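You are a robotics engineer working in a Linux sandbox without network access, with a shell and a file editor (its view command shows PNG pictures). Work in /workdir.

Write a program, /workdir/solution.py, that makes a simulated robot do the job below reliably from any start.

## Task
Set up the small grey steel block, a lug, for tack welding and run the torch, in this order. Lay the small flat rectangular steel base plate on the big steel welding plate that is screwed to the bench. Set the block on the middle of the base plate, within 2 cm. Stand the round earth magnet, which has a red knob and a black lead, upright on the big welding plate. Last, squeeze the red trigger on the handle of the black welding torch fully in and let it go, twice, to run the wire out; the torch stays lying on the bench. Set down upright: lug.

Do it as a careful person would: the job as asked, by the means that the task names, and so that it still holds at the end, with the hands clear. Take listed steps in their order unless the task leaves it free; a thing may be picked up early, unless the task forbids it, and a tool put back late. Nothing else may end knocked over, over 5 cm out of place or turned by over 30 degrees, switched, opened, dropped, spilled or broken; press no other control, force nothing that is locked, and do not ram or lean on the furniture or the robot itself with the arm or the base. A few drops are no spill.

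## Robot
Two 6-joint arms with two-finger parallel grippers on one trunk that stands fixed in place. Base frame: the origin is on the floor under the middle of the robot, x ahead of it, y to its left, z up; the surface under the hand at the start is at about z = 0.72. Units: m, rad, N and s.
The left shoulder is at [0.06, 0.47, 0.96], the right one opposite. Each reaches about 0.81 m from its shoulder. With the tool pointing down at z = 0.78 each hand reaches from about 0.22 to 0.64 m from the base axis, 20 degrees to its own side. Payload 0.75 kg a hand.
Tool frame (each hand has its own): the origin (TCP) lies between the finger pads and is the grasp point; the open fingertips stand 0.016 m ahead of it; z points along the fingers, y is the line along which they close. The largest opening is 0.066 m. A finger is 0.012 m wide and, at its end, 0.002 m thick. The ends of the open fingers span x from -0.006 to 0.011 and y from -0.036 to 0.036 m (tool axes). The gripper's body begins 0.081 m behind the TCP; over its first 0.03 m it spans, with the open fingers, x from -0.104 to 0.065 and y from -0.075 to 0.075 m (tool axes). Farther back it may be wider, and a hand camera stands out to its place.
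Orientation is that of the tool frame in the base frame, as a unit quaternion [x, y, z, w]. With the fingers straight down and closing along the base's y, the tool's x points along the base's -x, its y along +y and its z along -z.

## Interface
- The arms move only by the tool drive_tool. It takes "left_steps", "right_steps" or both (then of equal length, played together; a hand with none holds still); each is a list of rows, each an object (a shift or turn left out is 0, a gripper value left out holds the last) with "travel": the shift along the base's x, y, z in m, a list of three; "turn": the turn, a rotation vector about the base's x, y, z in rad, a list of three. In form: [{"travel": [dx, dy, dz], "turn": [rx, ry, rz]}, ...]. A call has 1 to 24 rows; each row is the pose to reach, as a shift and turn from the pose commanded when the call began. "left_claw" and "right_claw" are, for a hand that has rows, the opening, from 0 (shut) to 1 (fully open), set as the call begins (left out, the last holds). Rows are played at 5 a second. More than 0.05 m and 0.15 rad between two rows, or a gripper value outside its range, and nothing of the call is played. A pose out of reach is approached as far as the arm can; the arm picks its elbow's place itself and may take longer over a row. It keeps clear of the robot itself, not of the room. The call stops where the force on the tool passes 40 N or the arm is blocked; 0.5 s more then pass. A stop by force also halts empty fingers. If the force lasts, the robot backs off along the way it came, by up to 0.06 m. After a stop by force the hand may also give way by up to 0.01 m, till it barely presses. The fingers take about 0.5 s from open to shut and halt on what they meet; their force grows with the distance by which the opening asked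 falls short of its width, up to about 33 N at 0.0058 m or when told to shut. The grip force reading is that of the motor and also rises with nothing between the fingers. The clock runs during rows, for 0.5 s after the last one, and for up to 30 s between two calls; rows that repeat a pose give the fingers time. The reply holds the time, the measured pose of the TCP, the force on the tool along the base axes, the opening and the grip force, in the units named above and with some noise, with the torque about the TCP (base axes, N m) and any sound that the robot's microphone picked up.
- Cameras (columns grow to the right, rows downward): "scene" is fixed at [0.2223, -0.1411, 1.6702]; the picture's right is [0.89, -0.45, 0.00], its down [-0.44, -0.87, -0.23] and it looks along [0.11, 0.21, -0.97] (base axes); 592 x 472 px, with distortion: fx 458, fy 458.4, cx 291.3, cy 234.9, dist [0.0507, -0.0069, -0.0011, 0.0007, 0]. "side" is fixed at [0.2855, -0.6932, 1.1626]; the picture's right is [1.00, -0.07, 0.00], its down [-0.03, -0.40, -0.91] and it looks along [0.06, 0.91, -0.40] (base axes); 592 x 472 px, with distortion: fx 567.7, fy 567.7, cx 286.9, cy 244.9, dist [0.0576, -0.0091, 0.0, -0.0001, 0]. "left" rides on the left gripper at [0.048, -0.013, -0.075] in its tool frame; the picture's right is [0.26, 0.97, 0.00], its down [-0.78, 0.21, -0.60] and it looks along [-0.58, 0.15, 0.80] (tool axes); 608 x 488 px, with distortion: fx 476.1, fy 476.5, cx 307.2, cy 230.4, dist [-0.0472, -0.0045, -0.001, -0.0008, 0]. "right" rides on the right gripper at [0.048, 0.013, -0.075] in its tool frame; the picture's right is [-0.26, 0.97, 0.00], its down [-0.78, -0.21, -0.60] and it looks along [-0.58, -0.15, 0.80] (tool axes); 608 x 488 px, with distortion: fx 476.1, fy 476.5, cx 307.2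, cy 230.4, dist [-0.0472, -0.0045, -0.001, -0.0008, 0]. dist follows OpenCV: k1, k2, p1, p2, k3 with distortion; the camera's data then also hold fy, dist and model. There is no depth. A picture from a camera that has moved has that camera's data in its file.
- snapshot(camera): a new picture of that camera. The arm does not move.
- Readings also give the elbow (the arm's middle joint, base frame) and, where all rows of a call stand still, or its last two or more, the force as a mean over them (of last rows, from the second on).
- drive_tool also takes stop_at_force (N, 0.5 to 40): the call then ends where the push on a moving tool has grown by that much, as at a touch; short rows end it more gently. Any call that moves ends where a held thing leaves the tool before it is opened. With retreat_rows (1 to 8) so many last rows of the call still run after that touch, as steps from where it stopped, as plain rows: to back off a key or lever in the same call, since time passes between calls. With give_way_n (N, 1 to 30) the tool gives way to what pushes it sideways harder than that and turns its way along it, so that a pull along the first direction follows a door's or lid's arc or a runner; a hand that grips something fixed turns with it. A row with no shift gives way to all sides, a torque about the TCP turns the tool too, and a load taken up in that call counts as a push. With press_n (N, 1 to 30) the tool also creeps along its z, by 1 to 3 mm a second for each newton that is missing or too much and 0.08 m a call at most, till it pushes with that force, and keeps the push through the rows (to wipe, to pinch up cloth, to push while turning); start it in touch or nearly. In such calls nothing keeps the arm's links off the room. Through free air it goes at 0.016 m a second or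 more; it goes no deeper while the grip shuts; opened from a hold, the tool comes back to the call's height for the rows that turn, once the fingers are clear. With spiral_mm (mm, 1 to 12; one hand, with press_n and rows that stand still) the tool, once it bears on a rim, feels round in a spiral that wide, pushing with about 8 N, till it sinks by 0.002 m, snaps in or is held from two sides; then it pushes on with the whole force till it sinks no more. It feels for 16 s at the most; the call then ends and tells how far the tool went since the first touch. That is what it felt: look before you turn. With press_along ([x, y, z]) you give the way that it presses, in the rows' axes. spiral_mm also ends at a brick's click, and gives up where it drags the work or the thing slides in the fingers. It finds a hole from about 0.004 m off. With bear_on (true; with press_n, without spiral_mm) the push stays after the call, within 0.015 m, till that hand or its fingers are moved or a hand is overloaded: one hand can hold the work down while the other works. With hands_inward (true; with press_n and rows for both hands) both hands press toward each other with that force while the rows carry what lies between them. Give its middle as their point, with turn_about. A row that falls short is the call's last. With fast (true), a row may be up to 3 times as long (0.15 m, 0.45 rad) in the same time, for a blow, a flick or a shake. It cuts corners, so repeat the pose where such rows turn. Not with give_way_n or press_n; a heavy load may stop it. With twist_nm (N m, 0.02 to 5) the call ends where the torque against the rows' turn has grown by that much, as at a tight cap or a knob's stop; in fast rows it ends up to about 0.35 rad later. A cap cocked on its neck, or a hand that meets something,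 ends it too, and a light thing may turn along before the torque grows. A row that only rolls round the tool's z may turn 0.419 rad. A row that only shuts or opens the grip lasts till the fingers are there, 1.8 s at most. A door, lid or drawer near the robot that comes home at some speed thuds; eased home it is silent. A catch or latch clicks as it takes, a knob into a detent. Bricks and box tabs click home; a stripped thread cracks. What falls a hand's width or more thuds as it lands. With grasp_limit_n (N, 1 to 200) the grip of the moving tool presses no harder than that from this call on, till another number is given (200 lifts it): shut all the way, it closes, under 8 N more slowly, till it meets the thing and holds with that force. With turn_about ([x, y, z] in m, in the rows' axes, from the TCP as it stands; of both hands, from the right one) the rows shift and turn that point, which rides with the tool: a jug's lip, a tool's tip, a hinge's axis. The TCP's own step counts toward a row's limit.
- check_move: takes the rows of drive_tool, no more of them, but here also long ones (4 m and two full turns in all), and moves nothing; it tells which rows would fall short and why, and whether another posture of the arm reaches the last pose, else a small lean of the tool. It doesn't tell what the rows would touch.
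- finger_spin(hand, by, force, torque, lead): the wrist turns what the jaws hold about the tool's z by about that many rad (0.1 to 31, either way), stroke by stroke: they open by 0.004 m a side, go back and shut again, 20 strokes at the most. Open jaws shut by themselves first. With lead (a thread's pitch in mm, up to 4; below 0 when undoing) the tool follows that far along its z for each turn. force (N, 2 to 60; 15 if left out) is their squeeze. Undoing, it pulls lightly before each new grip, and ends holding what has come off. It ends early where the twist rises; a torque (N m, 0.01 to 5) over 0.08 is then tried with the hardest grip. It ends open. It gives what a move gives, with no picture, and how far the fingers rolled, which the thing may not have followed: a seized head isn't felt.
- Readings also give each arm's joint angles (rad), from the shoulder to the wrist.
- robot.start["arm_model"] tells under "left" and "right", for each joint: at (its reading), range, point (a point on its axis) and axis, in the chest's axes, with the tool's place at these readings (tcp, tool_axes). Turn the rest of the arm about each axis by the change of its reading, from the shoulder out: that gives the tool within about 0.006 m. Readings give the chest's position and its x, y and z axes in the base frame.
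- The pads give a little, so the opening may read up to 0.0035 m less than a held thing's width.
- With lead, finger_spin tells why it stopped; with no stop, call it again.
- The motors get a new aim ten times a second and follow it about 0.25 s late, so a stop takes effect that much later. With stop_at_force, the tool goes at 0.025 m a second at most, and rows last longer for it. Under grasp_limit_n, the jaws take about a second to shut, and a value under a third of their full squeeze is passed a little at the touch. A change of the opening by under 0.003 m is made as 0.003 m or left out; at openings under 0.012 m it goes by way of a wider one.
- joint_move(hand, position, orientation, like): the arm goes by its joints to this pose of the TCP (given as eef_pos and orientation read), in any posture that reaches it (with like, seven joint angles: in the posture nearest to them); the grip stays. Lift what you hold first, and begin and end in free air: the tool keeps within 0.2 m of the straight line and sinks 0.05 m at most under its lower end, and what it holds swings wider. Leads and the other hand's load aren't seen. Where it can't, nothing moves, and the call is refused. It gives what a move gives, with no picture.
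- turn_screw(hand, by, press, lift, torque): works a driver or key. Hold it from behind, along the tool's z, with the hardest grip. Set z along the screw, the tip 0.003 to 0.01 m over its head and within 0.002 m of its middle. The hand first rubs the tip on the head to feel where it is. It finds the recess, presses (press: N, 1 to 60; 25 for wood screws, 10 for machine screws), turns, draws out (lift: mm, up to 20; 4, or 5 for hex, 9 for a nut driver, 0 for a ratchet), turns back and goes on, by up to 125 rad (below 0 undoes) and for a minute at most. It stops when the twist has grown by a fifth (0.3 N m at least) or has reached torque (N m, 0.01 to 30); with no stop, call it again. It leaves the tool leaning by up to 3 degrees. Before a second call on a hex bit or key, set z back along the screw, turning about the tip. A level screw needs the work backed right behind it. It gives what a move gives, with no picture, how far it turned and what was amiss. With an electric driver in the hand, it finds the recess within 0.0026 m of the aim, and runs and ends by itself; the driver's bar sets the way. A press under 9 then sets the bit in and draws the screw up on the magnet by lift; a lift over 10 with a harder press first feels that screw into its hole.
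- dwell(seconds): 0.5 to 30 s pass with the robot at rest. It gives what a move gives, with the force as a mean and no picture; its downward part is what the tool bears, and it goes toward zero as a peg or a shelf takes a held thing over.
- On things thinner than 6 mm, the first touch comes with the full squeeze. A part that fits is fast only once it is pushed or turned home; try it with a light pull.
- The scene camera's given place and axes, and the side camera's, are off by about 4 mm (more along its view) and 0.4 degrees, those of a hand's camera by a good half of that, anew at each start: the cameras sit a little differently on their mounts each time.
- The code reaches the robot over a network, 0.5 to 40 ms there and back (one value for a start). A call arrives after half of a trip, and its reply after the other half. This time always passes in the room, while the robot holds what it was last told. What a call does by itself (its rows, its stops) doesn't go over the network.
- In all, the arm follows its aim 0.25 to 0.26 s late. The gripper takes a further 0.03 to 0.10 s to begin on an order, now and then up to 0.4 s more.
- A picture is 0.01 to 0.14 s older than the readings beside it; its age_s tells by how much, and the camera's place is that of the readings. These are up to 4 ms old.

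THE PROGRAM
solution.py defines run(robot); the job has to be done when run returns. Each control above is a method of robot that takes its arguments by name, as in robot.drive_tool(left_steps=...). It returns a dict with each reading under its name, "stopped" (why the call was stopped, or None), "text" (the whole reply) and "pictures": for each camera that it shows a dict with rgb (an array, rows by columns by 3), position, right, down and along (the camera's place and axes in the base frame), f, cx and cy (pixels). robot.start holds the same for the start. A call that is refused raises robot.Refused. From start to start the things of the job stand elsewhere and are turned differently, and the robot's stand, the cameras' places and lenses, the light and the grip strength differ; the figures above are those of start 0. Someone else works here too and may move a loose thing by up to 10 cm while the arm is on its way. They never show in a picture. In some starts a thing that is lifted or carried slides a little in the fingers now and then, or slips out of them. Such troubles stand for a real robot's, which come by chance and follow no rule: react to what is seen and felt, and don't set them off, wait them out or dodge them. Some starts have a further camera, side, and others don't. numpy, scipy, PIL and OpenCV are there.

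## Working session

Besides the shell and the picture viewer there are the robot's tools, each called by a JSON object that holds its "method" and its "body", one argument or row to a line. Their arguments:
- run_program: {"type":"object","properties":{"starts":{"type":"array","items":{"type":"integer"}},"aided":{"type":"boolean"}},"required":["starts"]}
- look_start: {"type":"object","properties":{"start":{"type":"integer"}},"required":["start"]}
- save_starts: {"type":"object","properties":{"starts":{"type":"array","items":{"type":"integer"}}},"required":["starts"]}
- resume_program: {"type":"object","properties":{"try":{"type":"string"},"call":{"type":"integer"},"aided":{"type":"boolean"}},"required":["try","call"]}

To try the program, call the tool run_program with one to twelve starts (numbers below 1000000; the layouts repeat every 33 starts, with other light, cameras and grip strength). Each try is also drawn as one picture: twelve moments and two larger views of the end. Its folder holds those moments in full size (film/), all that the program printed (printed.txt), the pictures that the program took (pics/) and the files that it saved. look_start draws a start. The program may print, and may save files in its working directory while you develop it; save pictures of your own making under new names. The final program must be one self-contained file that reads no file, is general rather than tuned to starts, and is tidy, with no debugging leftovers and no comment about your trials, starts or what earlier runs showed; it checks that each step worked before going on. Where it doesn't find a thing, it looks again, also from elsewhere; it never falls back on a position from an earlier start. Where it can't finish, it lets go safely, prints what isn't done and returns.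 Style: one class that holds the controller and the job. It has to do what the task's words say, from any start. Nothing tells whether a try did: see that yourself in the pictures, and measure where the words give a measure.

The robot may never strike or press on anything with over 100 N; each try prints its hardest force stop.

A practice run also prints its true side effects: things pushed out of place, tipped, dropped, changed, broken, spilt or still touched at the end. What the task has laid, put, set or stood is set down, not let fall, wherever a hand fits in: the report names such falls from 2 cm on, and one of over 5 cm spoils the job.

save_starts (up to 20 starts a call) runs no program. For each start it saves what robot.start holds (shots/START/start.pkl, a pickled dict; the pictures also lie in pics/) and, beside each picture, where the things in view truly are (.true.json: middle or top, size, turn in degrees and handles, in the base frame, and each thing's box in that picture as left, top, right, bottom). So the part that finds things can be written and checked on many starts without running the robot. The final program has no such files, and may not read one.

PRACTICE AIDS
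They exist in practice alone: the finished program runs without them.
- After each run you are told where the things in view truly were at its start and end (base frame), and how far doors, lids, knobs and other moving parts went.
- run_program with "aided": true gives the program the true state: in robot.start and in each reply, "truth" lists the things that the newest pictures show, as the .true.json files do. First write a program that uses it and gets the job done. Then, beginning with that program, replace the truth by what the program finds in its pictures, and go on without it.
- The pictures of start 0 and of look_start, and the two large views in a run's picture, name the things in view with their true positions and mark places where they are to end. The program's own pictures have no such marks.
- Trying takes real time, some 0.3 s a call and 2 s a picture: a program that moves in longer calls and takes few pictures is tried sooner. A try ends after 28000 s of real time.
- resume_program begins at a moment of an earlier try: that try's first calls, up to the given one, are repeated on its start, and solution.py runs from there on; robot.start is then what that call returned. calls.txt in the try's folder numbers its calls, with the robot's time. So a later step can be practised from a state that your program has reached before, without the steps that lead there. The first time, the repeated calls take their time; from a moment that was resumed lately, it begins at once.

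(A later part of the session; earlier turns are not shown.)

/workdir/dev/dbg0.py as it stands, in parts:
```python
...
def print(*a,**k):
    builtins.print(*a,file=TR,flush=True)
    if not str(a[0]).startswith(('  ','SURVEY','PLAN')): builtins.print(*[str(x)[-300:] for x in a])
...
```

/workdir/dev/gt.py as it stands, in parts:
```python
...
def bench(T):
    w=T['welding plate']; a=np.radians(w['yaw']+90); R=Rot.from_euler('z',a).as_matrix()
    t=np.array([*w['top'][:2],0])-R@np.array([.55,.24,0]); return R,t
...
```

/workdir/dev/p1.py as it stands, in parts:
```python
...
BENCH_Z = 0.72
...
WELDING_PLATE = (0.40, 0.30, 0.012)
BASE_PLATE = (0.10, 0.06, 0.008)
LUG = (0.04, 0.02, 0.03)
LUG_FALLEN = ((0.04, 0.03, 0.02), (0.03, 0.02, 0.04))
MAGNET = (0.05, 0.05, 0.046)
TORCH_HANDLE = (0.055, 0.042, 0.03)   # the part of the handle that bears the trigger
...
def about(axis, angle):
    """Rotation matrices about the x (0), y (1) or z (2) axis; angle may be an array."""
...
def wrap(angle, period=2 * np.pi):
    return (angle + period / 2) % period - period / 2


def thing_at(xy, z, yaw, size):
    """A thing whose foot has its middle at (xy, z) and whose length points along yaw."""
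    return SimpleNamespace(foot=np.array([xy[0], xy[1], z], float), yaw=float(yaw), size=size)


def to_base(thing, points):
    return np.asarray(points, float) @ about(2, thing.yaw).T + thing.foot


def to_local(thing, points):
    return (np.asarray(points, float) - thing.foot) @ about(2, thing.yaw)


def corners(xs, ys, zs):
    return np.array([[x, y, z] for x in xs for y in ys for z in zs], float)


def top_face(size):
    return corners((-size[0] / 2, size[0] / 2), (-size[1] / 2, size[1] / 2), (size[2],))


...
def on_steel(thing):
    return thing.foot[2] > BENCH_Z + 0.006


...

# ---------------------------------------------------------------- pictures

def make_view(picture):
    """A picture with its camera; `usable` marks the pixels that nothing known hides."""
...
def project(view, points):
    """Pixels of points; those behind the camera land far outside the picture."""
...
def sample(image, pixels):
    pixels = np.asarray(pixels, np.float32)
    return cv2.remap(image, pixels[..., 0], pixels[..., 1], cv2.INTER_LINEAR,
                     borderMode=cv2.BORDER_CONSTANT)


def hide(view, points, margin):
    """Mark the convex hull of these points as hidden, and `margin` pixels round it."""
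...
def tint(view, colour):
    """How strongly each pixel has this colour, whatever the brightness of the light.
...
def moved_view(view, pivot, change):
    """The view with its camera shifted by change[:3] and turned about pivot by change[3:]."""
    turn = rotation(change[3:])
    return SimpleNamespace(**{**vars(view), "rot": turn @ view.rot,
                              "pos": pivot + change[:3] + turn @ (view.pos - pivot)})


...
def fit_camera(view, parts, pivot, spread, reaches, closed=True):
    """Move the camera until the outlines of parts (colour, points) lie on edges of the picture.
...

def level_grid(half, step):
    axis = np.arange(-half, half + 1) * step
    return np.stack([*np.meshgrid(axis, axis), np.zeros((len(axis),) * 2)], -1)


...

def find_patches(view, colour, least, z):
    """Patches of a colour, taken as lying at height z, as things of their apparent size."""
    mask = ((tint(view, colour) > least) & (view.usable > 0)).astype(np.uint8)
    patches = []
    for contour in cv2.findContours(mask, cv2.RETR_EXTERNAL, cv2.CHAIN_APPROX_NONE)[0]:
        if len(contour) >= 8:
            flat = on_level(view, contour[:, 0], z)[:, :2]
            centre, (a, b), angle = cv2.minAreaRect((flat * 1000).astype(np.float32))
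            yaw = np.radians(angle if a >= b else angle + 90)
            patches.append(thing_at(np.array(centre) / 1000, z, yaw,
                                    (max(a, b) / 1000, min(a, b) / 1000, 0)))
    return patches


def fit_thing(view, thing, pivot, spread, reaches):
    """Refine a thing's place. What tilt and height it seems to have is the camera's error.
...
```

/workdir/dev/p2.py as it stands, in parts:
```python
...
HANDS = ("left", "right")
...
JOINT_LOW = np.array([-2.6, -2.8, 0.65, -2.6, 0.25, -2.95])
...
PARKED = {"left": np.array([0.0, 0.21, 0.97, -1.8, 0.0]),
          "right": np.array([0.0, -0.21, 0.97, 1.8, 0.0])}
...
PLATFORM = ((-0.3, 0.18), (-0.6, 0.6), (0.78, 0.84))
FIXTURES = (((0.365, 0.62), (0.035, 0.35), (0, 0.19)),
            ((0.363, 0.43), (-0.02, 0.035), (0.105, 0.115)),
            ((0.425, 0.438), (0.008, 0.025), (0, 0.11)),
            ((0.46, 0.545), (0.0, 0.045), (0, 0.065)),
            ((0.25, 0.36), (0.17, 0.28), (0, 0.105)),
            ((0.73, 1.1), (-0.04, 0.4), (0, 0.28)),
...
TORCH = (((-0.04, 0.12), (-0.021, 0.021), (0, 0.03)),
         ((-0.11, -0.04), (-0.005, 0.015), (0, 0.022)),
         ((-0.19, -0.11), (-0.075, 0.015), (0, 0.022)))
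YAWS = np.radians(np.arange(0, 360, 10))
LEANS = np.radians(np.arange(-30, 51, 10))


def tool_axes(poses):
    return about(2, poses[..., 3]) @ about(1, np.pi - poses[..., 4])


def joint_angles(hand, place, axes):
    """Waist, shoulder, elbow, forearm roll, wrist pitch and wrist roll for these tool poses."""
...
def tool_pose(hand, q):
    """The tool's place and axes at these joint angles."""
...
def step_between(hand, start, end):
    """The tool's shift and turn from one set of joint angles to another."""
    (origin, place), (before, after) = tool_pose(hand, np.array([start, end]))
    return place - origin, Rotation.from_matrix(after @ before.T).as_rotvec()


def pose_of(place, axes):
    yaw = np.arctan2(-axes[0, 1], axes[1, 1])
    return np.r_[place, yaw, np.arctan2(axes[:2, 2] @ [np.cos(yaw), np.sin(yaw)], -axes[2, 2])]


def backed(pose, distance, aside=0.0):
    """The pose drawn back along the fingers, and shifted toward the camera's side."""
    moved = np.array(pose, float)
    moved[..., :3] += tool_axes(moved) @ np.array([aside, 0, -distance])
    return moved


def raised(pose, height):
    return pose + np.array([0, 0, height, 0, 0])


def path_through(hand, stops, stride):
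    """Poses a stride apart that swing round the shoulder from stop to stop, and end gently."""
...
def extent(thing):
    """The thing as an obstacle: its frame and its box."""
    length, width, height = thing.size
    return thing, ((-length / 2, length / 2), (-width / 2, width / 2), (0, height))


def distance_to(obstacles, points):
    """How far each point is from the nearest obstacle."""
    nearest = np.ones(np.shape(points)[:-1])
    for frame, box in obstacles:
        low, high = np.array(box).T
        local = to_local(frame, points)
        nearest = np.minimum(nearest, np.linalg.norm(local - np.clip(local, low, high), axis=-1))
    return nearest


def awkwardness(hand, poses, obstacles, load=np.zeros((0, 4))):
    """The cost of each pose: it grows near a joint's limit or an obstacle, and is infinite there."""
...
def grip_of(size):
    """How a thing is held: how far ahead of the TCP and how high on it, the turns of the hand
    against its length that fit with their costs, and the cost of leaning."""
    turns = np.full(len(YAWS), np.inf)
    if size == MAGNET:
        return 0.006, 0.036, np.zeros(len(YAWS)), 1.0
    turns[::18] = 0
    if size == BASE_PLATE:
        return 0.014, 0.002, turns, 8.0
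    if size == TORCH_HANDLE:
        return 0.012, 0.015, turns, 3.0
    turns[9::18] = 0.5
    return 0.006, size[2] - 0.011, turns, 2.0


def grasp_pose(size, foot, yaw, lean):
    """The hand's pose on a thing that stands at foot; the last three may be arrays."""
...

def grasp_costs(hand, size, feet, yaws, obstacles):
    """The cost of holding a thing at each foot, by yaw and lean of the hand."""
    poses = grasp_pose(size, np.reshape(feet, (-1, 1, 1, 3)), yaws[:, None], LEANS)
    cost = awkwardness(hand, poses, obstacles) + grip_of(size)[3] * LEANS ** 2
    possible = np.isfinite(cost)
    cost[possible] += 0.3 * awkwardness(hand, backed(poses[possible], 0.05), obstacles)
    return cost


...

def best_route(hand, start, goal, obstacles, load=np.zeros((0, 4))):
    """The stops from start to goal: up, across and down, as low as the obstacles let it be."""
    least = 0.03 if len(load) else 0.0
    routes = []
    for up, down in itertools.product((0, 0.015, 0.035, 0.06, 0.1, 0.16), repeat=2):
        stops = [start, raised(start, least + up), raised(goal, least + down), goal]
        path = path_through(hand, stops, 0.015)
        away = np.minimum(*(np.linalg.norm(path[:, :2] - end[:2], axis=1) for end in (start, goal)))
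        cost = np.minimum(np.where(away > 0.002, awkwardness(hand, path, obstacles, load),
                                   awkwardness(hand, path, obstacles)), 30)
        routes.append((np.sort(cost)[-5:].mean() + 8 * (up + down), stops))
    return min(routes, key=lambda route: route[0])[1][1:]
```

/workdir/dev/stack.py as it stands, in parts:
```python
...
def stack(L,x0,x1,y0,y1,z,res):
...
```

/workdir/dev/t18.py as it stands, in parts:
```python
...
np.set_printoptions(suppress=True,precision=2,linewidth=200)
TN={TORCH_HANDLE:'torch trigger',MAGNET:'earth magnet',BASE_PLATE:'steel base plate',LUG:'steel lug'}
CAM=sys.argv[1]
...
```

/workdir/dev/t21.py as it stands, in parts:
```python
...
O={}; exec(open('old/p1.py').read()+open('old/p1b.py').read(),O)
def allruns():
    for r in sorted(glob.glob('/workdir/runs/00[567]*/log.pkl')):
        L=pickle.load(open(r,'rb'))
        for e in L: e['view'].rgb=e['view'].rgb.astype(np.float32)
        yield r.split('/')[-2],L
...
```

View /workdir/view/a.png

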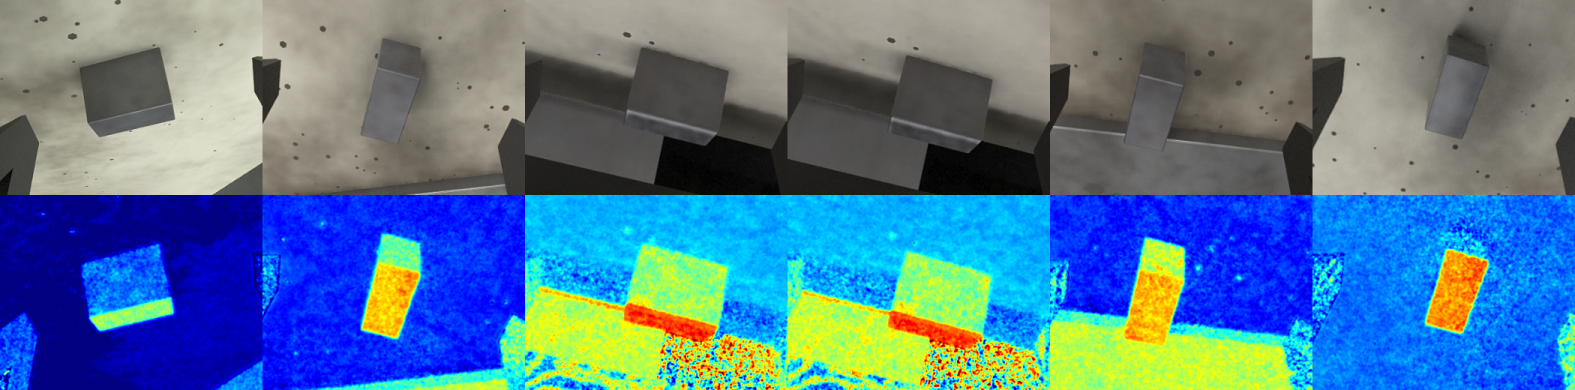

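```bash
cd /workdir/dev; mkdir -p old2; cp p1.py p1b.py p2.py p3.py dbg0.py old2/
python - <<'E'
s=open('p1.py').read()
a=s.index('def level_grid'); b=s.index('def find_patches')
s=s[:a]+'''def sharpness(view):
    """How sharp a line runs through each pixel, up to 1; soft shadows do not count."""
    light = np.log(cv2.GaussianBlur(view.rgb.mean(2), (0, 0), 1.0) + 20)
    slope = np.hypot(*np.gradient(light - cv2.GaussianBlur(light, (0, 0), 3.0)))
    return np.minimum(slope / 0.012, 1)


def find_rectangles(view, like, radius, step, turns, by_lines=False):
    """Places round a steel box, at its level, where its top may be, as (score, thing).

    The score, up to 1, tells how well the steel's tint falls across all four sides,
    or how well sharp lines run along them.
    """
    size, centre = like.size, to_base(like, [0, 0, like.size[2]])
    if by_lines:
        image, band, taps = sharpness(view) / 0.35, 3, ((-3, -0.5), (0, 1), (3, -0.5))
    else:
        image = tint(view, "steel") / (0.035 if on_steel(like) else 0.1)
        band = max(3, round(min(0.28 * size[1], 0.014) / step)) | 1
        taps = ((-(band + 1) / 2, 1), ((band + 1) / 2, -1))
    half = int((radius + 0.7 * size[0]) / step)
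    axis = np.arange(-half, half + 1) * step
    grid = np.stack([*np.meshgrid(axis, axis), np.zeros((len(axis),) * 2)], -1)
    pixels = project(view, grid + centre)
    free = sample(np.float32(view.usable & (view.rgb.mean(2) > 16)), pixels)
    flat = np.dstack([sample(image, pixels) * free, free])
    long, short = size[0] / 2 / step, size[1] / 2 / step
    found = []
    for yaw in turns:
        warp = cv2.getRotationMatrix2D((half, half), np.degrees(yaw), 1)
        turned = cv2.warpAffine(flat, warp, flat.shape[:2])
        sides = []
        for dim, (away, length) in enumerate([(short, long), (long, short)]):
            box = (int(1.7 * length) | 1, band)
            strip = cv2.blur(turned, box[::-1] if dim else box, borderType=cv2.BORDER_CONSTANT)
            mean = np.where(strip[..., 1] > 0.3, strip[..., 0] / (strip[..., 1] + 1e-6), np.nan)
            sides += [sum(weight * np.roll(mean, sign * round(away + offset), dim)
                          for offset, weight in taps) for sign in (-1, 1)]
        sides = np.clip(sides, -1, 0.9 + 0.1 * np.tanh(sides))
        seen = np.isfinite(sides).sum(0)
        score = (np.nan_to_num(sides).sum(0) / (0.5 * seen + 2)
                 + np.nan_to_num(sides, nan=1).min(0) * seen / 4) / 2
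        score[(seen < 3) | (np.hypot(grid[..., 0], grid[..., 1]) > radius)] = 0
        peaks = (score == cv2.dilate(score, np.ones((9, 9)))) & (score > 0.25)
        for row, column in np.argwhere(peaks):
            xy = centre + about(2, yaw) @ grid[row, column]
            found.append((float(score[row, column]), thing_at(xy, like.foot[2], yaw, size)))
    return found


'''+s[b:]
s=s.replace('''LUG_FALLEN = ((0.04, 0.03, 0.02), (0.03, 0.02, 0.04))
''','''LUG_FALLEN = ((0.04, 0.03, 0.02), (0.03, 0.02, 0.04))   # on its side, and on its end
''')
open('p1.py','w').write(s)
E
cat > p1b.py <<'E'


def likeliest(found, least):
    """Of pairs (score, thing), the thing with the best score; None if that is too low."""
    score, thing = max(found, key=lambda pair: pair[0], default=(0, None))
    return thing if score > least else None


def find_welding_plate(view):
    """The welding plate, with its y pointing away from the robot; None if it is not seen."""
    like = thing_at((0.55, 0), BENCH_Z, 0, WELDING_PLATE)
    plate = likeliest(find_rectangles(view, like, 0.6, 0.006, np.radians(np.arange(0, 180, 3))), 0.5)
    if plate is not None:
        spread = (0.02, 0.02, 0.005, 0.003, 0.003, 0.1)
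        plate = fit_thing(view, plate, plate.foot, spread, (6, 4, 2.5))[0]
        plate.yaw += np.pi * (to_local(plate, np.zeros(3))[1] > 0)
    return plate


def find_things(view, size, level, centre, radius):
    """Where things of this size seem to stand at this level, as (score up to 1, thing)."""
    if size == MAGNET:
        return [(1.15 - np.linalg.norm(np.subtract(patch.size[:2], (0.035, 0.032))) / 0.04,
                 thing_at(patch.foot, level, 0, size))
                for patch in find_patches(view, "red", 0.5, level + 0.038)]
    if size != TORCH_HANDLE:
        step, turn = (0.003, 7.5) if size == BASE_PLATE else (0.002, 15)
        return find_rectangles(view, thing_at(centre, level, 0, size), radius, step,
                               np.radians(np.arange(0, 180, turn)))
    found, teal = [], tint(view, "teal")
    for patch, flip in itertools.product(find_patches(view, "red", 0.5, level + 0.018), (0, np.pi)):
        torch = thing_at(patch.foot, level, patch.yaw + flip, size)
        torch.foot = to_base(torch, [0, 0.018, 0])
        label = to_base(torch, corners((-0.012, 0, 0.012), (0.001, 0.005, 0.009), (0.03,)))
        labelled = min(sample(teal, project(view, label[None])).mean() / 0.12, 1)
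        misfit = np.linalg.norm(np.subtract(patch.size[:2], (0.05, 0.008))) / 0.06
        found.append((0.2 + labelled - misfit, torch))
    return found


def shows_by_lines(thing):
    """A lug that stands on steel has that steel's tint, and shows only by its edges."""
    return on_steel(thing) and thing.size in (LUG, *LUG_FALLEN)


def search_near(view, thing, radius):
    """The likeliest place of a thing within a radius of where it was, or None."""
    size = thing.size
    if size in (MAGNET, TORCH_HANDLE):
        middle = to_base(thing, [0, 0, 0.036] if size == MAGNET else [0, -0.016, 0.02])
        found = []
        for patch in find_patches(view, "red", 0.5, middle[2]):
            ray = patch.foot - view.pos
            foot = thing.foot + view.pos + ray * (ray @ (middle - view.pos)) / (ray @ ray) - middle
            if np.linalg.norm(foot - thing.foot) < radius:
                found.append((patch.size[1], thing_at(foot, foot[2], thing.yaw, size)))
        return likeliest(found, 0)
    sizes, swing = ((BASE_PLATE,), 16) if size == BASE_PLATE else ((LUG, *LUG_FALLEN), 88)
    turns = thing.yaw + np.radians(np.arange(-swing, swing + 1, 4))
    found = [(score - 0.15 * (other != size), box) for other in sizes
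             for score, box in find_rectangles(view, thing_at(thing.foot, thing.foot[2], 0, other),
                                               radius, 0.001, turns, shows_by_lines(thing))]
    return likeliest(found, 0.42 if on_steel(thing) else 0.25)


def closer_look(view, thing, pivot, radius):
    """The thing as a hand's camera shows it, with that camera's tilt and rise; None if not there."""
    level = thing.foot[2]
    if radius or shows_by_lines(thing):
        thing = search_near(view, thing, max(radius, 0.012))
    if thing is None:
        return None
    spread = (0.01, 0.01, 0.006, 0.03, 0.03, 0.001 if thing.size == MAGNET else 0.1)
    reaches = (8, 4, 3) if shows_by_lines(thing) else (24, 12, 6, 3)
    thing, turn, rise, share = fit_thing(view, thing, pivot, spread, reaches)
    rise -= thing.foot[2] - level
    thing.foot[2] = level
    return (thing, turn, rise) if share > 0.5 else None
E
cat > t25.py <<'E'
from t21 import *
import time
def top2(c):
    c=sorted(c,key=lambda x:-x[0])
    if not c: return '-'
    b=[x for x in c if np.linalg.norm(x[1].foot-c[0][1].foot)>.008 or abs(wrap(x[1].yaw-c[0][1].yaw,np.pi))>.4]
    return f'{c[0][0]:.2f}/{b[0][0] if b else 0:.2f}'
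for r,L in allruns():
    if not r.startswith('007'): continue
    E=[e for e in L if e['cam']!='scene' and 'thing' not in e]
    k=[i for i,e in enumerate(E) if e['things'][LUG].foot[2]>.735][0]
    for e in (E[k-2],E[k]):
        B=e['things'][BASE_PLATE]; v=e['view']; piv=e['pose'][0]
        s=closer_look(v,B,piv,.04)
        if not s: print(r,e['n'],'no base'); continue
        v2=moved_view(v,piv,np.r_[0,0,s[2],Rotation.from_matrix(s[1]).as_rotvec()]); B2=s[0]
        out=f'{r} {e["n"]} '+' '.join(top2(find_rectangles(v2,thing_at(B2.foot,B2.foot[2]+.008,0,p),.05,.001,np.radians(np.arange(0,180,4)),True)) for p in (LUG,*LUG_FALLEN))
        l=closer_look(v2,thing_at(B2.foot,B2.foot[2]+.008,B2.yaw,LUG),piv,.05)
        print(out,l and (l[0].size,to_local(B2,l[0].foot)[:2]*1000,round(l[2]*1000,1)))
    for e in L:
        if 'thing' in e and e['radius']:
            s=closer_look(e['view'],e['thing'],e['pose'][0],.04); o=O['closer_look'](e['view'],e['thing'],e['pose'][0],.04)
            if not s or not o or np.linalg.norm(s[0].foot-o[0].foot)>.003: print('    differs',e['n'],e['thing'].size,s and (s[0].size,(s[0].foot-e['thing'].foot)*1000),o and (o[0].foot-e['thing'].foot)*1000)
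E
python t25.py
```

```text
007_start12 23 0.28/0.27 0.28/0.27 0.37/0.33 None
007_start12 47 0.62/0.33 0.30/0.30 0.36/0.34 ((0.04, 0.02, 0.03), array([0.48, 1.82]), np.float64(5.4))
007_start16 24 0.35/0.33 0.27/0.26 0.32/0.31 None
007_start16 49 0.80/0.43 0.38/0.32 0.31/0.30 ((0.04, 0.02, 0.03), array([3.18, 3.06]), np.float64(0.7))
007_start2 28 0.26/0.25 - 0.26/0.26 None
007_start2 54 0.83/0.33 0.37/0.33 0.44/0.33 ((0.04, 0.02, 0.03), array([ 1.05, -0.34]), np.float64(-2.9))
007_start22 40 0.31/0.31 0.27/0.27 0.31/0.30 None
007_start22 86 0.37/0.35 0.34/0.33 0.42/0.35 None
    differs 66 (0.04, 0.02, 0.03) ((0.04, 0.02, 0.03), array([-20.37,  -9.41,   0.  ])) [-4.37 -4.85  0.  ]
007_start30 35 0.31/0.30 0.26/0.25 0.32/0.29 None
007_start30 60 0.81/0.35 0.35/0.30 0.39/0.38 ((0.04, 0.02, 0.03), array([ -0.53, -18.98]), np.float64(7.3))
    differs 40 (0.04, 0.02, 0.03) ((0.04, 0.02, 0.03), array([ 1.16, -2.25,  0.  ])) [-13.69  -0.24   0.  ]
007_start8 24 0.33/0.33 0.34/0.32 0.33/0.31 None
007_start8 63 0.69/0.30 0.37/0.31 0.41/0.33 ((0.04, 0.02, 0.03), array([-5.95, -0.11]), np.float64(4.8))
```

```bash
cd /workdir/dev; python - <<'E'
s=open('p2.py').read()
def rep(a,b):
    global s
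    assert s.count(a)==1,(s.count(a),a)
    s=s.replace(a,b)
rep('''LEANS = np.radians(np.arange(-30, 51, 10))
''','''LEANS = np.radians(np.arange(-30, 51, 10))
STAGES = corners(np.arange(0.28, 0.62, 0.03), np.arange(-0.2, 0.25, 0.03), (BENCH_Z,))
LOOKOUTS = corners((0.28, 0.5), np.linspace(-0.4, 0.4, 5), (BENCH_Z,))
''')
rep('''def distance_to(obstacles, points):''','''def higher_than(level, obstacles):
    return [(frame, box) for frame, box in obstacles if frame.foot[2] + box[2][1] > level + 0.003]


def distance_to(obstacles, points):''')
rep('''    turns[9::18] = 0.5
    return 0.006, size[2] - 0.011, turns, 2.0
''','''    if size == LUG_FALLEN[0]:
        return 0.012, 0.011, np.roll(turns, 9), 0.5
    if size == LUG_FALLEN[1]:
        return 0.012, 0.022, turns, 0.5
    turns[9::18] = 0.5
    return 0.007, 0.021, turns, 2.0
''')
a=s.index('def grasp_costs'); b=s.index('def best_route')
s=s[:a]+'''def grasp_costs(hand, size, feet, yaws, room):
    """The cost of holding a thing at each foot, by yaw and lean of the hand.

    `room` holds the obstacles, and the poses at which something has gone wrong before.
    """
    feet = np.reshape(feet, (-1, 1, 1, 3))
    obstacles = higher_than(feet[..., 2].max(), room.obstacles)
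    poses = grasp_pose(size, feet, yaws[:, None], LEANS)
    cost = awkwardness(hand, poses, obstacles) + grip_of(size)[3] * LEANS ** 2
    possible = np.isfinite(cost)
    cost[possible] += 0.3 * awkwardness(hand, backed(poses[possible], 0.05), obstacles)
    for failed_hand, failed in room.failures:
        apart = wrap(poses - failed) / [0.018, 0.018, 0.018, 0.6, 0.4]
        cost += 1.5 * (failed_hand == hand) * np.exp(-(apart ** 2).sum(-1))
    return cost


def place_costs(hand, size, feet, room, erect):
    """The cost of setting a thing down at each foot, by yaw and by the lean at which it was taken.

    A fallen lug is stood up by taking it at the least lean and setting it down at the greatest.
    """
    cost = grasp_costs(hand, LUG if erect else size, feet, YAWS, room)
    return np.where(LEANS == LEANS[0], cost[..., -1:], np.inf) if erect else cost


def best_transfer(thing, feet, prices, room, erect=False):
    """The easiest way to take a thing and set it down at one of these feet.

    `prices` is the cost of the thing ending at each foot with each of YAWS.
    """
    turn_costs = grip_of(thing.size)[2]
    best = SimpleNamespace(cost=np.inf)
    for hand in HANDS:
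        picks = grasp_costs(hand, thing.size, thing.foot, thing.yaw + YAWS, room)[0]
        picks = picks + turn_costs[:, None]
        places = place_costs(hand, thing.size, feet, room, erect)
        for turn, lean in np.argwhere(np.isfinite(picks)):
            swing = np.abs(wrap(YAWS - thing.yaw - YAWS[turn]))
            total = picks[turn, lean] + places[..., lean] + np.roll(prices, turn, 1) + 0.2 * swing
            spot, yaw = np.unravel_index(total.argmin(), total.shape)
            if total[spot, yaw] < best.cost:
                goal = thing_at(feet[spot], feet[spot][2], YAWS[yaw] - YAWS[turn],
                                LUG if erect else thing.size)
                best = SimpleNamespace(cost=total[spot, yaw], hand=hand, goal=goal, turn=YAWS[turn],
                                       lean=LEANS[lean], last_lean=LEANS[-1 if erect else lean])
    return best


def onward_costs(size, stages, feet, prices, room, erect):
    """What it costs to bring a thing on to one of these feet from each stage and each of YAWS."""
    turn_costs = grip_of(size)[2]
    onward = np.full((len(stages), len(YAWS)), np.inf)
    for hand in HANDS:
        places = place_costs(hand, size, feet, room, erect) + prices.min(1)[:, None, None]
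        whole = (grasp_costs(hand, size, stages, YAWS, room) + places.min((0, 1))).min(-1)
        for turn in np.flatnonzero(np.isfinite(turn_costs)):
            onward = np.minimum(onward, np.roll(whole, -turn, 1) + turn_costs[turn])
    return onward


'''+s[b:]
open('p2.py','w').write(s)
E
cat > p3.py <<'E'


# ---------------------------------------------------------------- the job

FRICTION = np.array([0.002, 0.016, 0.0065, 0.001, 0.002, 0.002])   # lag of each joint, rad
GRIP_WIDTHS = {BASE_PLATE: (0.0555, 0.0615), MAGNET: (0.027, 0.034)}
NAMES = {TORCH_HANDLE: "torch", MAGNET: "earth magnet", BASE_PLATE: "base plate", LUG: "lug"}
STEPS = {BASE_PLATE: "laying the base plate on the welding plate",
         LUG: "setting the lug on the middle of the base plate",
         MAGNET: "standing the earth magnet on the welding plate",
         TORCH_HANDLE: "squeezing the torch's trigger twice"}
MOST_SETBACKS = 12
MOST_ROUNDS = 28


class Setback(Exception):
    """A move or a grasp went wrong; the job lets go, looks again and tries anew."""


class Job:
    """Drives the arms, watches the bench and works through the steps."""

    def __init__(self, robot):
        self.robot, self.reading = robot, robot.start
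        self.arms = {}
        for hand in HANDS:
            place, axes = self.read_pose(hand)
            view = make_view(robot.start["pictures"][hand])
            mount = (axes.T @ (view.pos - place), axes.T @ view.rot)
            self.arms[hand] = SimpleNamespace(
                joints=joint_angles(hand, place, axes), side=np.zeros(6), friction=FRICTION,
                tilt=np.eye(3), rise=0.0, given_mount=mount, mount=mount, mount_share=0.6,
                parked=False, at_work=False, taken_at=None)
        self.plate = None
        self.things = {}
        self.done = set()
        self.lug_taken = False
        self.squeezes = 0
        self.attempt = None   # the hand at work and the pose that it is making for
        self.failures = []    # the attempts that ended in a setback

    # ---- moving

    def read_pose(self, hand):
        return (np.array(self.reading[f"{hand}_eef_pos"]),
                Rotation.from_quat(self.reading[f"{hand}_orientation"]).as_matrix())

    def true_pose(self, hand):
        """The reading, less the errors of height and tilt that the hand's camera has shown."""
        place, axes = self.read_pose(hand)
        return place + self.arms[hand].rise * UP, self.arms[hand].tilt @ axes

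    def pose(self, hand):
        return pose_of(*self.true_pose(hand))

    def aim(self, hand):
        """The pose that the hand strives for: its own in free air, a deeper one in touch."""
        arm = self.arms[hand]
        place, axes = tool_pose(hand, arm.joints)
        return pose_of(place + arm.rise * UP, arm.tilt @ axes)

    def width(self, hand):
        return self.reading[f"{hand}_width"]

    def play(self, hand, rows, **options):
        """One call of drive_tool; the last row is repeated so that the arm comes to rest."""
        steps = [{"travel": list(map(float, travel)), "turn": list(map(float, turn))}
                 for travel, turn in rows + rows[-1:]]
        try:
            self.reading = self.robot.drive_tool(**{f"{hand}_steps": steps}, **options)
            trouble = self.reading["stopped"]
        except self.robot.Refused as refusal:
            trouble = f"was refused a move: {refusal}"
        if trouble:
            self.arms[hand].joints = joint_angles(hand, *self.read_pose(hand))
            self.arms[hand].side = np.zeros(6)
            self.arms[hand].at_work = True
            raise Setback(f"the {hand} hand {trouble}")

    def drive(self, hand, stops, touching=False, stride=0.03):
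        """Go through these stops, leading each joint by its friction.

        In free air the next move starts from the reading, so that errors do not add up;
        in touch it starts from the aim, so that the push stays. A stretched arm goes
        slowly, since its elbow's friction then reads as a large force.
        """
        arm = self.arms[hand]
        arm.parked = False
        path = path_through(hand, [self.aim(hand), *stops], stride)
        first, first_side = arm.joints, arm.side
        orders = [first + first_side * arm.friction]
        for q in joint_angles(hand, path[:, :3] - arm.rise * UP, arm.tilt.T @ tool_axes(path)):
            bend = abs(q[2] - arm.joints[2]) / (0.028 * max(q[2], JOINT_LOW[2]) ** 3)
            arm.joints, arm.side = q, np.clip(arm.side + (q - arm.joints) / 0.002, -1, 1)
            order = q + arm.side * arm.friction
            travel, turn = np.linalg.norm(step_between(hand, orders[-1], order), axis=1)
            count = 1 + int(max(travel / 0.045, turn / 0.14, bend))
            orders += list(np.linspace(orders[-1], order, count + 1)[1:])
        for begin in range(0, len(orders) - 1, 23):
            self.play(hand, [step_between(hand, orders[begin], order)
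                             for order in orders[begin + 1:begin + 24]])
        if not touching:
            arm.joints = joint_angles(hand, *self.read_pose(hand))
            if arm.taken_at is None and np.abs(q - first).max() < 0.2:
                lag = 0.15 * (q - arm.joints) * (arm.side - first_side)
                arm.friction = np.clip(arm.friction + lag, 0.4 * FRICTION, 1.6 * FRICTION)

    def move(self, hand, goal, within=np.inf, stride=0.02):
        """Go straight to a pose in free air, and correct until it is met within a distance."""
        places = []
        for _ in range(3):
            self.drive(hand, [goal], stride=stride)
            places.append(self.pose(hand)[:3])
            miss = np.linalg.norm(places[-1] - goal[:3])
            if miss < within:
                return
        if miss > max(0.006, np.linalg.norm(places[-1] - places[0])):
            raise Setback(f"something is in the way of the {hand} hand")

    def travel(self, hand, goal):
        """Take the empty hand to a pose, over whatever is in the way; the other one is parked."""
        for other in HANDS:
            if other != hand:
                self.park(other)
        self.drive(hand, best_route(hand, self.aim(hand), goal, self.obstacles()))

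    def park(self, hand):
        """Fold an arm over the platform, where it hides nothing of the bench."""
        arm = self.arms[hand]
        if not arm.parked:
            arm.tilt, arm.rise = np.eye(3), 0.0
            self.drive(hand, best_route(hand, self.aim(hand), PARKED[hand], self.obstacles()))
            arm.parked = True

    def set_fingers(self, hand, opening):
        """Open (1) or shut (0) the fingers, and give them time; returns their width."""
        self.play(hand, [(np.zeros(3), np.zeros(3))] * 3, **{f"{hand}_claw": opening})
        return self.width(hand)

    def touch_down(self, hand, goal):
        """Lower the hand to a pose, and on until something bears it."""
        self.drive(hand, [raised(goal, 0.004)], touching=True, stride=0.008)
        for _ in range(14):
            before = self.pose(hand)[2]
            self.drive(hand, [raised(self.aim(hand), -0.005)], touching=True)
            if before - self.pose(hand)[2] < 0.002 and before - self.aim(hand)[2] > 0.005:
                return
        raise Setback("nothing was there to bear the hand")

    def let_go(self, hand):
        """Ease off the push, open the fingers and draw them back."""
        arm = self.arms[hand]
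        if arm.taken_at is not None:
            self.drive(hand, [raised(self.aim(hand), 0.002)], touching=True)
        arm.taken_at = None
        self.set_fingers(hand, 1.0)
        self.move(hand, backed(self.pose(hand), 0.06), stride=0.015)
        arm.at_work = False

    def withdraw(self):
        """Put back whatever a hand still holds, take the hands off the work and park them."""
        for hand, arm in self.arms.items():
            if arm.taken_at is not None and self.width(hand) > 0.01:
                back, arm.taken_at = arm.taken_at, self.pose(hand)
                self.drive(hand, [raised(self.pose(hand), 0.02), raised(back, 0.05)], stride=0.012)
                self.touch_down(hand, back)
            if arm.at_work:
                self.let_go(hand)
        for hand in HANDS:
            self.park(hand)

    def obstacles(self, without=None):
        boxes = [(thing_at((0, 0), 0, 0, None), PLATFORM)]
        if self.plate is not None:
            boxes += [(self.plate, box) for box in FIXTURES]
        for kind, thing in self.things.items():
            if kind != without:
                boxes += [(thing, box) for box in TORCH] if kind == TORCH_HANDLE else [extent(thing)]
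        return boxes

    def room(self, kind):
        """What a grasp of this thing has to keep clear of; the welding plate's rim counts mildly."""
        rim = thing_at(self.plate.foot, BENCH_Z - 0.006, self.plate.yaw, WELDING_PLATE)
        return SimpleNamespace(obstacles=self.obstacles(kind) + [extent(rim)], failures=self.failures)

    # ---- looking

    def look(self, camera):
        """A new view; a hand's camera is placed by where it sees its own fingertips."""
        view = make_view(self.robot.snapshot(camera=camera)["pictures"][camera])
        if camera not in HANDS:
            return view
        arm, shut = self.arms[camera], (OPENING - self.width(camera)) / 2
        if shut < 0.0005:
            view.pos, view.rot = arm.given_mount
            fingers = [("dark", FINGER_OUTLINE * [1, side, 1]) for side in (-1, 1)]
            change, share = fit_camera(view, fingers, view.pos, np.repeat([0.003, 0.004], 3),
                                       (32, 16, 8, 4, 2.5), closed=False)
            if share > arm.mount_share:
                fitted = moved_view(view, view.pos, change)
                arm.mount, arm.mount_share = (fitted.pos, fitted.rot), share
        view.pos, view.rot = arm.mount
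        for side in (-1, 1):
            hide(view, (np.vstack([FINGER_OUTLINE, FINGER_ROOT]) - [0, shut, 0]) * [1, side, 1], 5)
        place, axes = self.true_pose(camera)
        view.pos, view.rot = place + axes @ view.pos, axes @ view.rot
        return view

    def sight(self, hand, thing, radius):
        """Find a thing again with the hand's camera, and learn how far off the hand's reading is.

        Returns the thing in that hand's own reckoning, or None.
        """
        arm = self.arms[hand]
        seen = closer_look(self.look(hand), thing, self.true_pose(hand)[0], radius)
        if seen is None:
            return None
        thing, turn, rise = seen
        arm.tilt, arm.rise = turn @ arm.tilt, arm.rise + rise
        return thing

    def expect(self, hand, thing, radius):
        """The same, for a thing that has to be there, and as it was."""
        seen = self.sight(hand, thing, radius)
        if seen is None or seen.size != thing.size or abs(wrap(seen.yaw - thing.yaw)) > 0.5:
            raise Setback("the hand does not see the thing as it was")
        return seen

    def visits(self, spot, distance, count):
        """Hold a hand's camera over a spot, each time from another side; yields that hand."""
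        poses = np.stack(np.broadcast_arrays(*spot, YAWS[:, None], LEANS), -1)
        poses = backed(poses, distance, 0.4 * distance)
        costs = np.array([awkwardness(hand, poses, self.obstacles()) + 3 * (LEANS + 0.2) ** 2
                          + np.abs(joint_angles(hand, poses[..., :3], tool_axes(poses))
                                   - arm.joints).sum(-1) / 20 for hand, arm in self.arms.items()])
        for _ in range(count if np.isfinite(costs.min()) else 0):
            hand, yaw, lean = np.unravel_index(costs.argmin(), costs.shape)
            costs += 2 * np.maximum(np.cos(YAWS - YAWS[yaw]), 0)[:, None]
            self.travel(HANDS[hand], poses[yaw, lean])
            yield HANDS[hand]

    def inspect(self, thing):
        """A thing as a hand sees it from close by, or None if it is not there."""
        for hand in self.visits(thing.foot, 0.12, 2):
            seen = self.sight(hand, thing, 0.055)
            if seen is not None:
                return seen
        return None

    def lug_on(self, base):
        """The lug as it stands on the base plate, or None if it is not there."""
        for hand in self.visits(base.foot, 0.11, 3):
            seen = self.sight(hand, base, 0.04)
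            lug = seen and self.sight(hand, thing_at(seen.foot, PLATE_Z + BASE_PLATE[2], 0, LUG), 0.05)
            if lug is not None:
                lug.foot += base.foot - seen.foot
                return lug
        return None

    def identify(self, kind, view, spot):
        """The likeliest place of a thing in the scene's view, or in a hand's view of a spot."""
        known = self.obstacles()
        if kind in (BASE_PLATE, LUG):
            for frame, box in known:
                hide(view, to_base(frame, corners(*box)), 2)
        centre, radius = ((0.42, 0), 0.55) if spot is None else (spot, 0.25)
        levels = (BENCH_Z,) if kind == LUG and spot is None else (BENCH_Z, PLATE_Z)
        sizes = (LUG, *LUG_FALLEN) if kind == LUG and self.failures else (kind,)
        doubted = [pose[:2] for _, pose in self.failures if spot is None]
        found = []
        for size, level in itertools.product(sizes, levels):
            for score, thing in find_things(view, size, level, centre, radius):
                over_plate = distance_to([extent(self.plate)], thing.foot) < 1e-6
                if (over_plate == on_steel(thing) and thing.foot[0] > PLATFORM[0][1]
                        and distance_to(known, thing.foot + 0.02 * UP) > 0.005):
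                    doubts = sum(np.linalg.norm(xy - thing.foot[:2]) < 0.02 for xy in doubted)
                    found.append((score - 0.1 * (size != kind) - 0.05 * doubts, thing))
        return likeliest(found, 0.58 if kind == BASE_PLATE else 0.5)

    def overviews(self, before):
        """Views with the spots that they look at: the scene's, then the hands' of bench and plate.

        The spots come in the order of their distance from where the missing things last were.
        """
        yield self.look("scene"), None
        if self.plate is None and "side" in self.robot.start["pictures"]:
            yield self.look("side"), None
        lost = [thing.foot for kind, thing in before.items() if kind not in self.things]
        lost = lost or [np.array([0.35, 0, BENCH_Z])]
        for spot in sorted(LOOKOUTS, key=lambda spot: np.linalg.norm(lost - spot, axis=1).min()):
            for hand in self.visits(spot, 0.28, 1):
                yield self.look(hand), spot

    def survey(self):
        """Find all things anew; what the scene camera does not show, the hands look for."""
        before, self.things = self.things, {}
        for view, spot in self.overviews(before):
            hide(view, corners(*PLATFORM), 2)
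            self.plate = self.plate or find_welding_plate(view)
            for kind in [kind for kind in NAMES if self.plate and kind not in self.things]:
                base, thing = self.things.get(BASE_PLATE), None
                if kind == LUG and self.lug_taken and base and on_steel(base) and base is not before:
                    thing, before = self.lug_on(base), base
                if thing is None:
                    thing = self.identify(kind, view, spot)
                    if thing and (spot is not None or kind == LUG and self.failures):
                        thing = self.inspect(thing)
                if thing is not None:
                    self.things[kind] = thing
            if len(self.things) == len(NAMES):
                return
        missing = [name for kind, name in NAMES.items() if kind not in self.things]
        raise Setback(f"not found: {', '.join(missing)}")

    # ---- handling

    def approach(self, hand, thing, turn, lean, shift=np.zeros(3)):
        """Bring the open fingers just over a thing, by sight; returns the pose on it."""
        def grasp():
            return grasp_pose(thing.size, to_base(thing, shift), thing.yaw + turn, lean)

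        self.attempt = hand, grasp()
        self.travel(hand, backed(grasp(), 0.085, 0.025))
        thing = self.expect(hand, thing, 0.04)
        clear = {BASE_PLATE: 0.016, MAGNET: 0.035}.get(thing.size, 0.03)
        self.arms[hand].at_work = True
        self.move(hand, backed(grasp(), clear + 0.012))
        for _ in range(4):
            thing = self.expect(hand, thing, 0.0)
            self.move(hand, backed(grasp(), clear), 0.003, stride=0.008)
            miss = (self.pose(hand) - grasp())[:3] @ tool_axes(grasp())
            if abs(miss[1]) < (0.0008 if thing.size == BASE_PLATE else 0.002):
                break
        return grasp()

    def pick(self, hand, thing, turn, lean):
        """Take hold of a thing, and check the grip by its width."""
        grasp = self.approach(hand, thing, turn, lean)
        if thing.size == BASE_PLATE:
            self.drive(hand, [raised(grasp, -0.003)], touching=True, stride=0.006)
        else:
            self.move(hand, grasp, 0.003, stride=0.008)
        across = thing.size[1] if abs(np.cos(turn)) > 0.7 else thing.size[0]
        least, most = GRIP_WIDTHS.get(thing.size, (across - 0.0045, across + 0.002))
        if not least < self.set_fingers(hand, 0.0) < most:
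            raise Setback(f"the fingers shut to {self.width(hand)} m")
        self.arms[hand].taken_at = self.pose(hand)

    def take_bearings(self, hand, place):
        """Look at the base plate from over the pose in which the lug is to be set on it.

        Returns that pose in the hand's own reckoning, with the hand's tilt and rise there.
        """
        arm, base = self.arms[hand], self.things[BASE_PLATE]
        self.attempt = hand, place
        for lean in (min(place[4], 0.2), place[4]):
            pose = backed(np.r_[place[:4], lean], 0.1, 0.04)
            if np.isfinite(awkwardness(hand, pose[None], self.obstacles())[0]):
                break
        self.travel(hand, pose)
        seen = self.expect(hand, base, 0.04)
        return place + np.r_[seen.foot - base.foot, 0, 0], arm.tilt, arm.rise

    def transfer(self, kind, plan):
        """Take a thing, carry it low and set it down as planned."""
        thing, goal, hand, arm = self.things[kind], plan.goal, plan.hand, self.arms[plan.hand]
        start = grasp_pose(thing.size, thing.foot, thing.yaw + plan.turn, plan.lean)
        end = place = grasp_pose(goal.size, goal.foot, goal.yaw + plan.turn, plan.last_lean)
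        underside = to_base(thing, top_face(thing.size) * [1, 1, 0])
        load = np.c_[(underside - start[:3]) @ tool_axes(start), np.zeros(4)]
        obstacles = higher_than(max(thing.foot[2], goal.foot[2]), self.obstacles(kind))
        up, across, _ = best_route(hand, start, end, obstacles, load)
        bearings = self.take_bearings(hand, end) if kind == LUG and on_steel(goal) else None

        self.pick(hand, thing, plan.turn, plan.lean)
        self.lug_taken |= kind == LUG
        held = self.width(hand)
        self.move(hand, raised(self.pose(hand), up[2] - start[2]), 0.008, stride=0.01)
        self.attempt = hand, end
        if bearings:
            place, arm.tilt, arm.rise = bearings
        if self.width(hand) > held - 0.005:
            self.drive(hand, [raised(place, across[2] - end[2])], stride=0.02)
            self.move(hand, raised(place, 0.022), 0.005)
        if self.width(hand) < held - 0.005:
            raise Setback(f"the {NAMES[kind]} has slipped from the fingers")
        self.touch_down(hand, place)
        self.things[kind] = goal
        self.let_go(hand)

    def drag(self, stages, onward):
        """Slide the base plate, with the fingertips on its top, to where it can be taken."""
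        thing, room = self.things[BASE_PLATE], self.room(BASE_PLATE)
        distance = np.linalg.norm(stages - thing.foot, axis=1)
        turn = round(thing.yaw / YAWS[1]) % len(YAWS)
        shift = stages[(np.minimum(onward[:, turn], 20) + 30 * distance).argmin()] - thing.foot
        ends = thing.foot + BASE_PLATE[2] * UP + [0 * shift, shift]
        costs = np.array([grasp_costs(hand, BASE_PLATE, ends, YAWS, room).sum(0) for hand in HANDS])
        if np.isinf(costs.min()):
            raise Setback("no hand can get at the base plate")
        hand, yaw, lean = np.unravel_index(costs.argmin(), costs.shape)
        hand, yaw, lean = HANDS[hand], YAWS[yaw], LEANS[lean]
        press = grasp_pose(BASE_PLATE, ends[0], yaw, lean)
        self.attempt = hand, press
        self.travel(hand, backed(press, 0.075, 0.02))
        thing = self.expect(hand, thing, 0.04)
        press = grasp_pose(BASE_PLATE, thing.foot + BASE_PLATE[2] * UP, yaw, lean)
        self.arms[hand].at_work = True
        self.move(hand, backed(press, 0.025))
        self.expect(hand, thing, 0.0)
        self.set_fingers(hand, 0.35)
        self.touch_down(hand, press)
        pushed = raised(self.aim(hand), -0.006)
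        self.drive(hand, [pushed, pushed + np.r_[shift, 0, 0]], touching=True, stride=0.008)
        self.move(hand, raised(self.pose(hand), 0.03))
        self.let_go(hand)

    # ---- the steps

    def stages(self, kind):
        """The free places on the bench from which a thing may be taken on, and their costs."""
        thing = self.things[kind]
        free = distance_to(self.obstacles(kind) + [extent(self.plate)], STAGES)
        stages = STAGES[free > thing.size[0] / 2 + 0.02]
        lead_in_way = (kind == MAGNET) & (to_local(self.plate, stages)[:, 1] < -0.11)
        return stages, 1.5 + 2 * np.linalg.norm(stages - thing.foot, axis=1) + 3 * lead_in_way

    def goals(self, kind):
        """The feet at which a thing may be set down, and how unwelcome each is."""
        if self.things[kind].size in LUG_FALLEN:
            return self.stages(kind)
        if kind == LUG:
            return to_base(self.things[BASE_PLATE], [[0, 0, BASE_PLATE[2]]]), np.zeros(1)
        if kind == BASE_PLATE:
            spots = corners(np.linspace(-0.11, 0.04, 6), np.linspace(-0.07, 0.05, 5), (0.012,))
            prices = 4 * np.abs(spots[:, 0] + 0.08) + 3 * spots[:, 1]
        else:
            spots = corners(np.linspace(-0.09, 0.12, 8), np.linspace(-0.1, 0.08, 7), (0.012,))
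            prices = 4 * (0.12 - spots[:, 0]) + 3 * (spots[:, 0] < 0.02)
        feet = to_base(self.plate, spots)
        free = distance_to(self.obstacles(kind), feet) > 0.07
        return feet[free], prices[free]

    def bring(self, kind):
        """Move a thing to its place, or to a stage on the bench from which it can get there."""
        thing, room = self.things[kind], self.room(kind)
        erect = thing.size in LUG_FALLEN
        feet, prices = self.goals(kind)
        prices = np.tile(prices[:, None], len(YAWS))
        plan = best_transfer(thing, feet, prices, room, erect)
        if plan.cost > 3:
            stages, detour = self.stages(kind)
            onward = onward_costs(thing.size, stages, feet, prices, room, erect) + detour[:, None]
            plan = min(plan, best_transfer(thing, stages, onward, room), key=lambda p: p.cost)
        if np.isfinite(plan.cost):
            self.transfer(kind, plan)
        elif kind == BASE_PLATE:
            self.drag(stages, onward)
        else:
            raise Setback(f"no hand can get at the {NAMES[kind]}")

    def run_wire(self):
        """Squeeze the trigger against the handle until it has been fully in twice."""
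        torch, room = self.things[TORCH_HANDLE], self.room(TORCH_HANDLE)
        shifts = corners((0, -0.015, 0.015), (0, -0.007), (0,))
        costs = np.array([grasp_costs(hand, TORCH_HANDLE, to_base(torch, shifts),
                                      torch.yaw + YAWS[::18], room) for hand in HANDS])
        costs += 30 * np.abs(shifts).sum(1)[:, None, None]
        if np.isinf(costs.min()):
            raise Setback("no hand can get at the trigger")
        hand, shift, turn, lean = np.unravel_index(costs.argmin(), costs.shape)
        hand = HANDS[hand]
        self.move(hand, self.approach(hand, torch, turn * np.pi, LEANS[lean], shifts[shift]),
                  0.002, stride=0.008)
        while self.squeezes < 2:
            width = self.set_fingers(hand, 0.0)
            if "click" not in str(self.reading.get("heard")) and not 0.031 < width < 0.0395:
                raise Setback(f"the trigger did not go in; the fingers shut to {width} m")
            self.squeezes += 1
            self.set_fingers(hand, 1.0)
        self.let_go(hand)

    def is_done(self, kind):
        """Whether the last survey shows this thing's step to hold."""
        thing = self.things[kind]
        if kind == TORCH_HANDLE:
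            return self.squeezes >= 2
        if kind == LUG:
            off_middle = np.linalg.norm((thing.foot - self.things[BASE_PLATE].foot)[:2])
            return thing.size == LUG and on_steel(thing) and off_middle < 0.014
        return bool(np.all(np.abs(to_local(self.plate, thing.foot)[:2] + 0.01) < [0.15, 0.11]))

    def work(self):
        """Look, do the first step that does not hold yet, and so on until all of them hold."""
        for _ in range(MOST_ROUNDS):
            try:
                self.withdraw()
                if len(self.done) == len(STEPS) or len(self.failures) >= MOST_SETBACKS:
                    break
                self.attempt = None
                self.survey()
                self.done = {kind for kind in STEPS if self.is_done(kind)}
                kind = next((kind for kind in STEPS if kind not in self.done), None)
                if kind == TORCH_HANDLE:
                    self.run_wire()
                elif kind is not None:
                    self.bring(kind)
            except Setback as setback:
                print(f"Setback: {setback}.")
                self.failures.append(self.attempt or (None, np.zeros(5)))
        left = [step for kind, step in STEPS.items() if kind not in self.done]
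        print(f"Not done: {'; '.join(left)}." if left else "The job is done.")


def run(robot):
    Job(robot).work()
E
```

```text
(no output)
```

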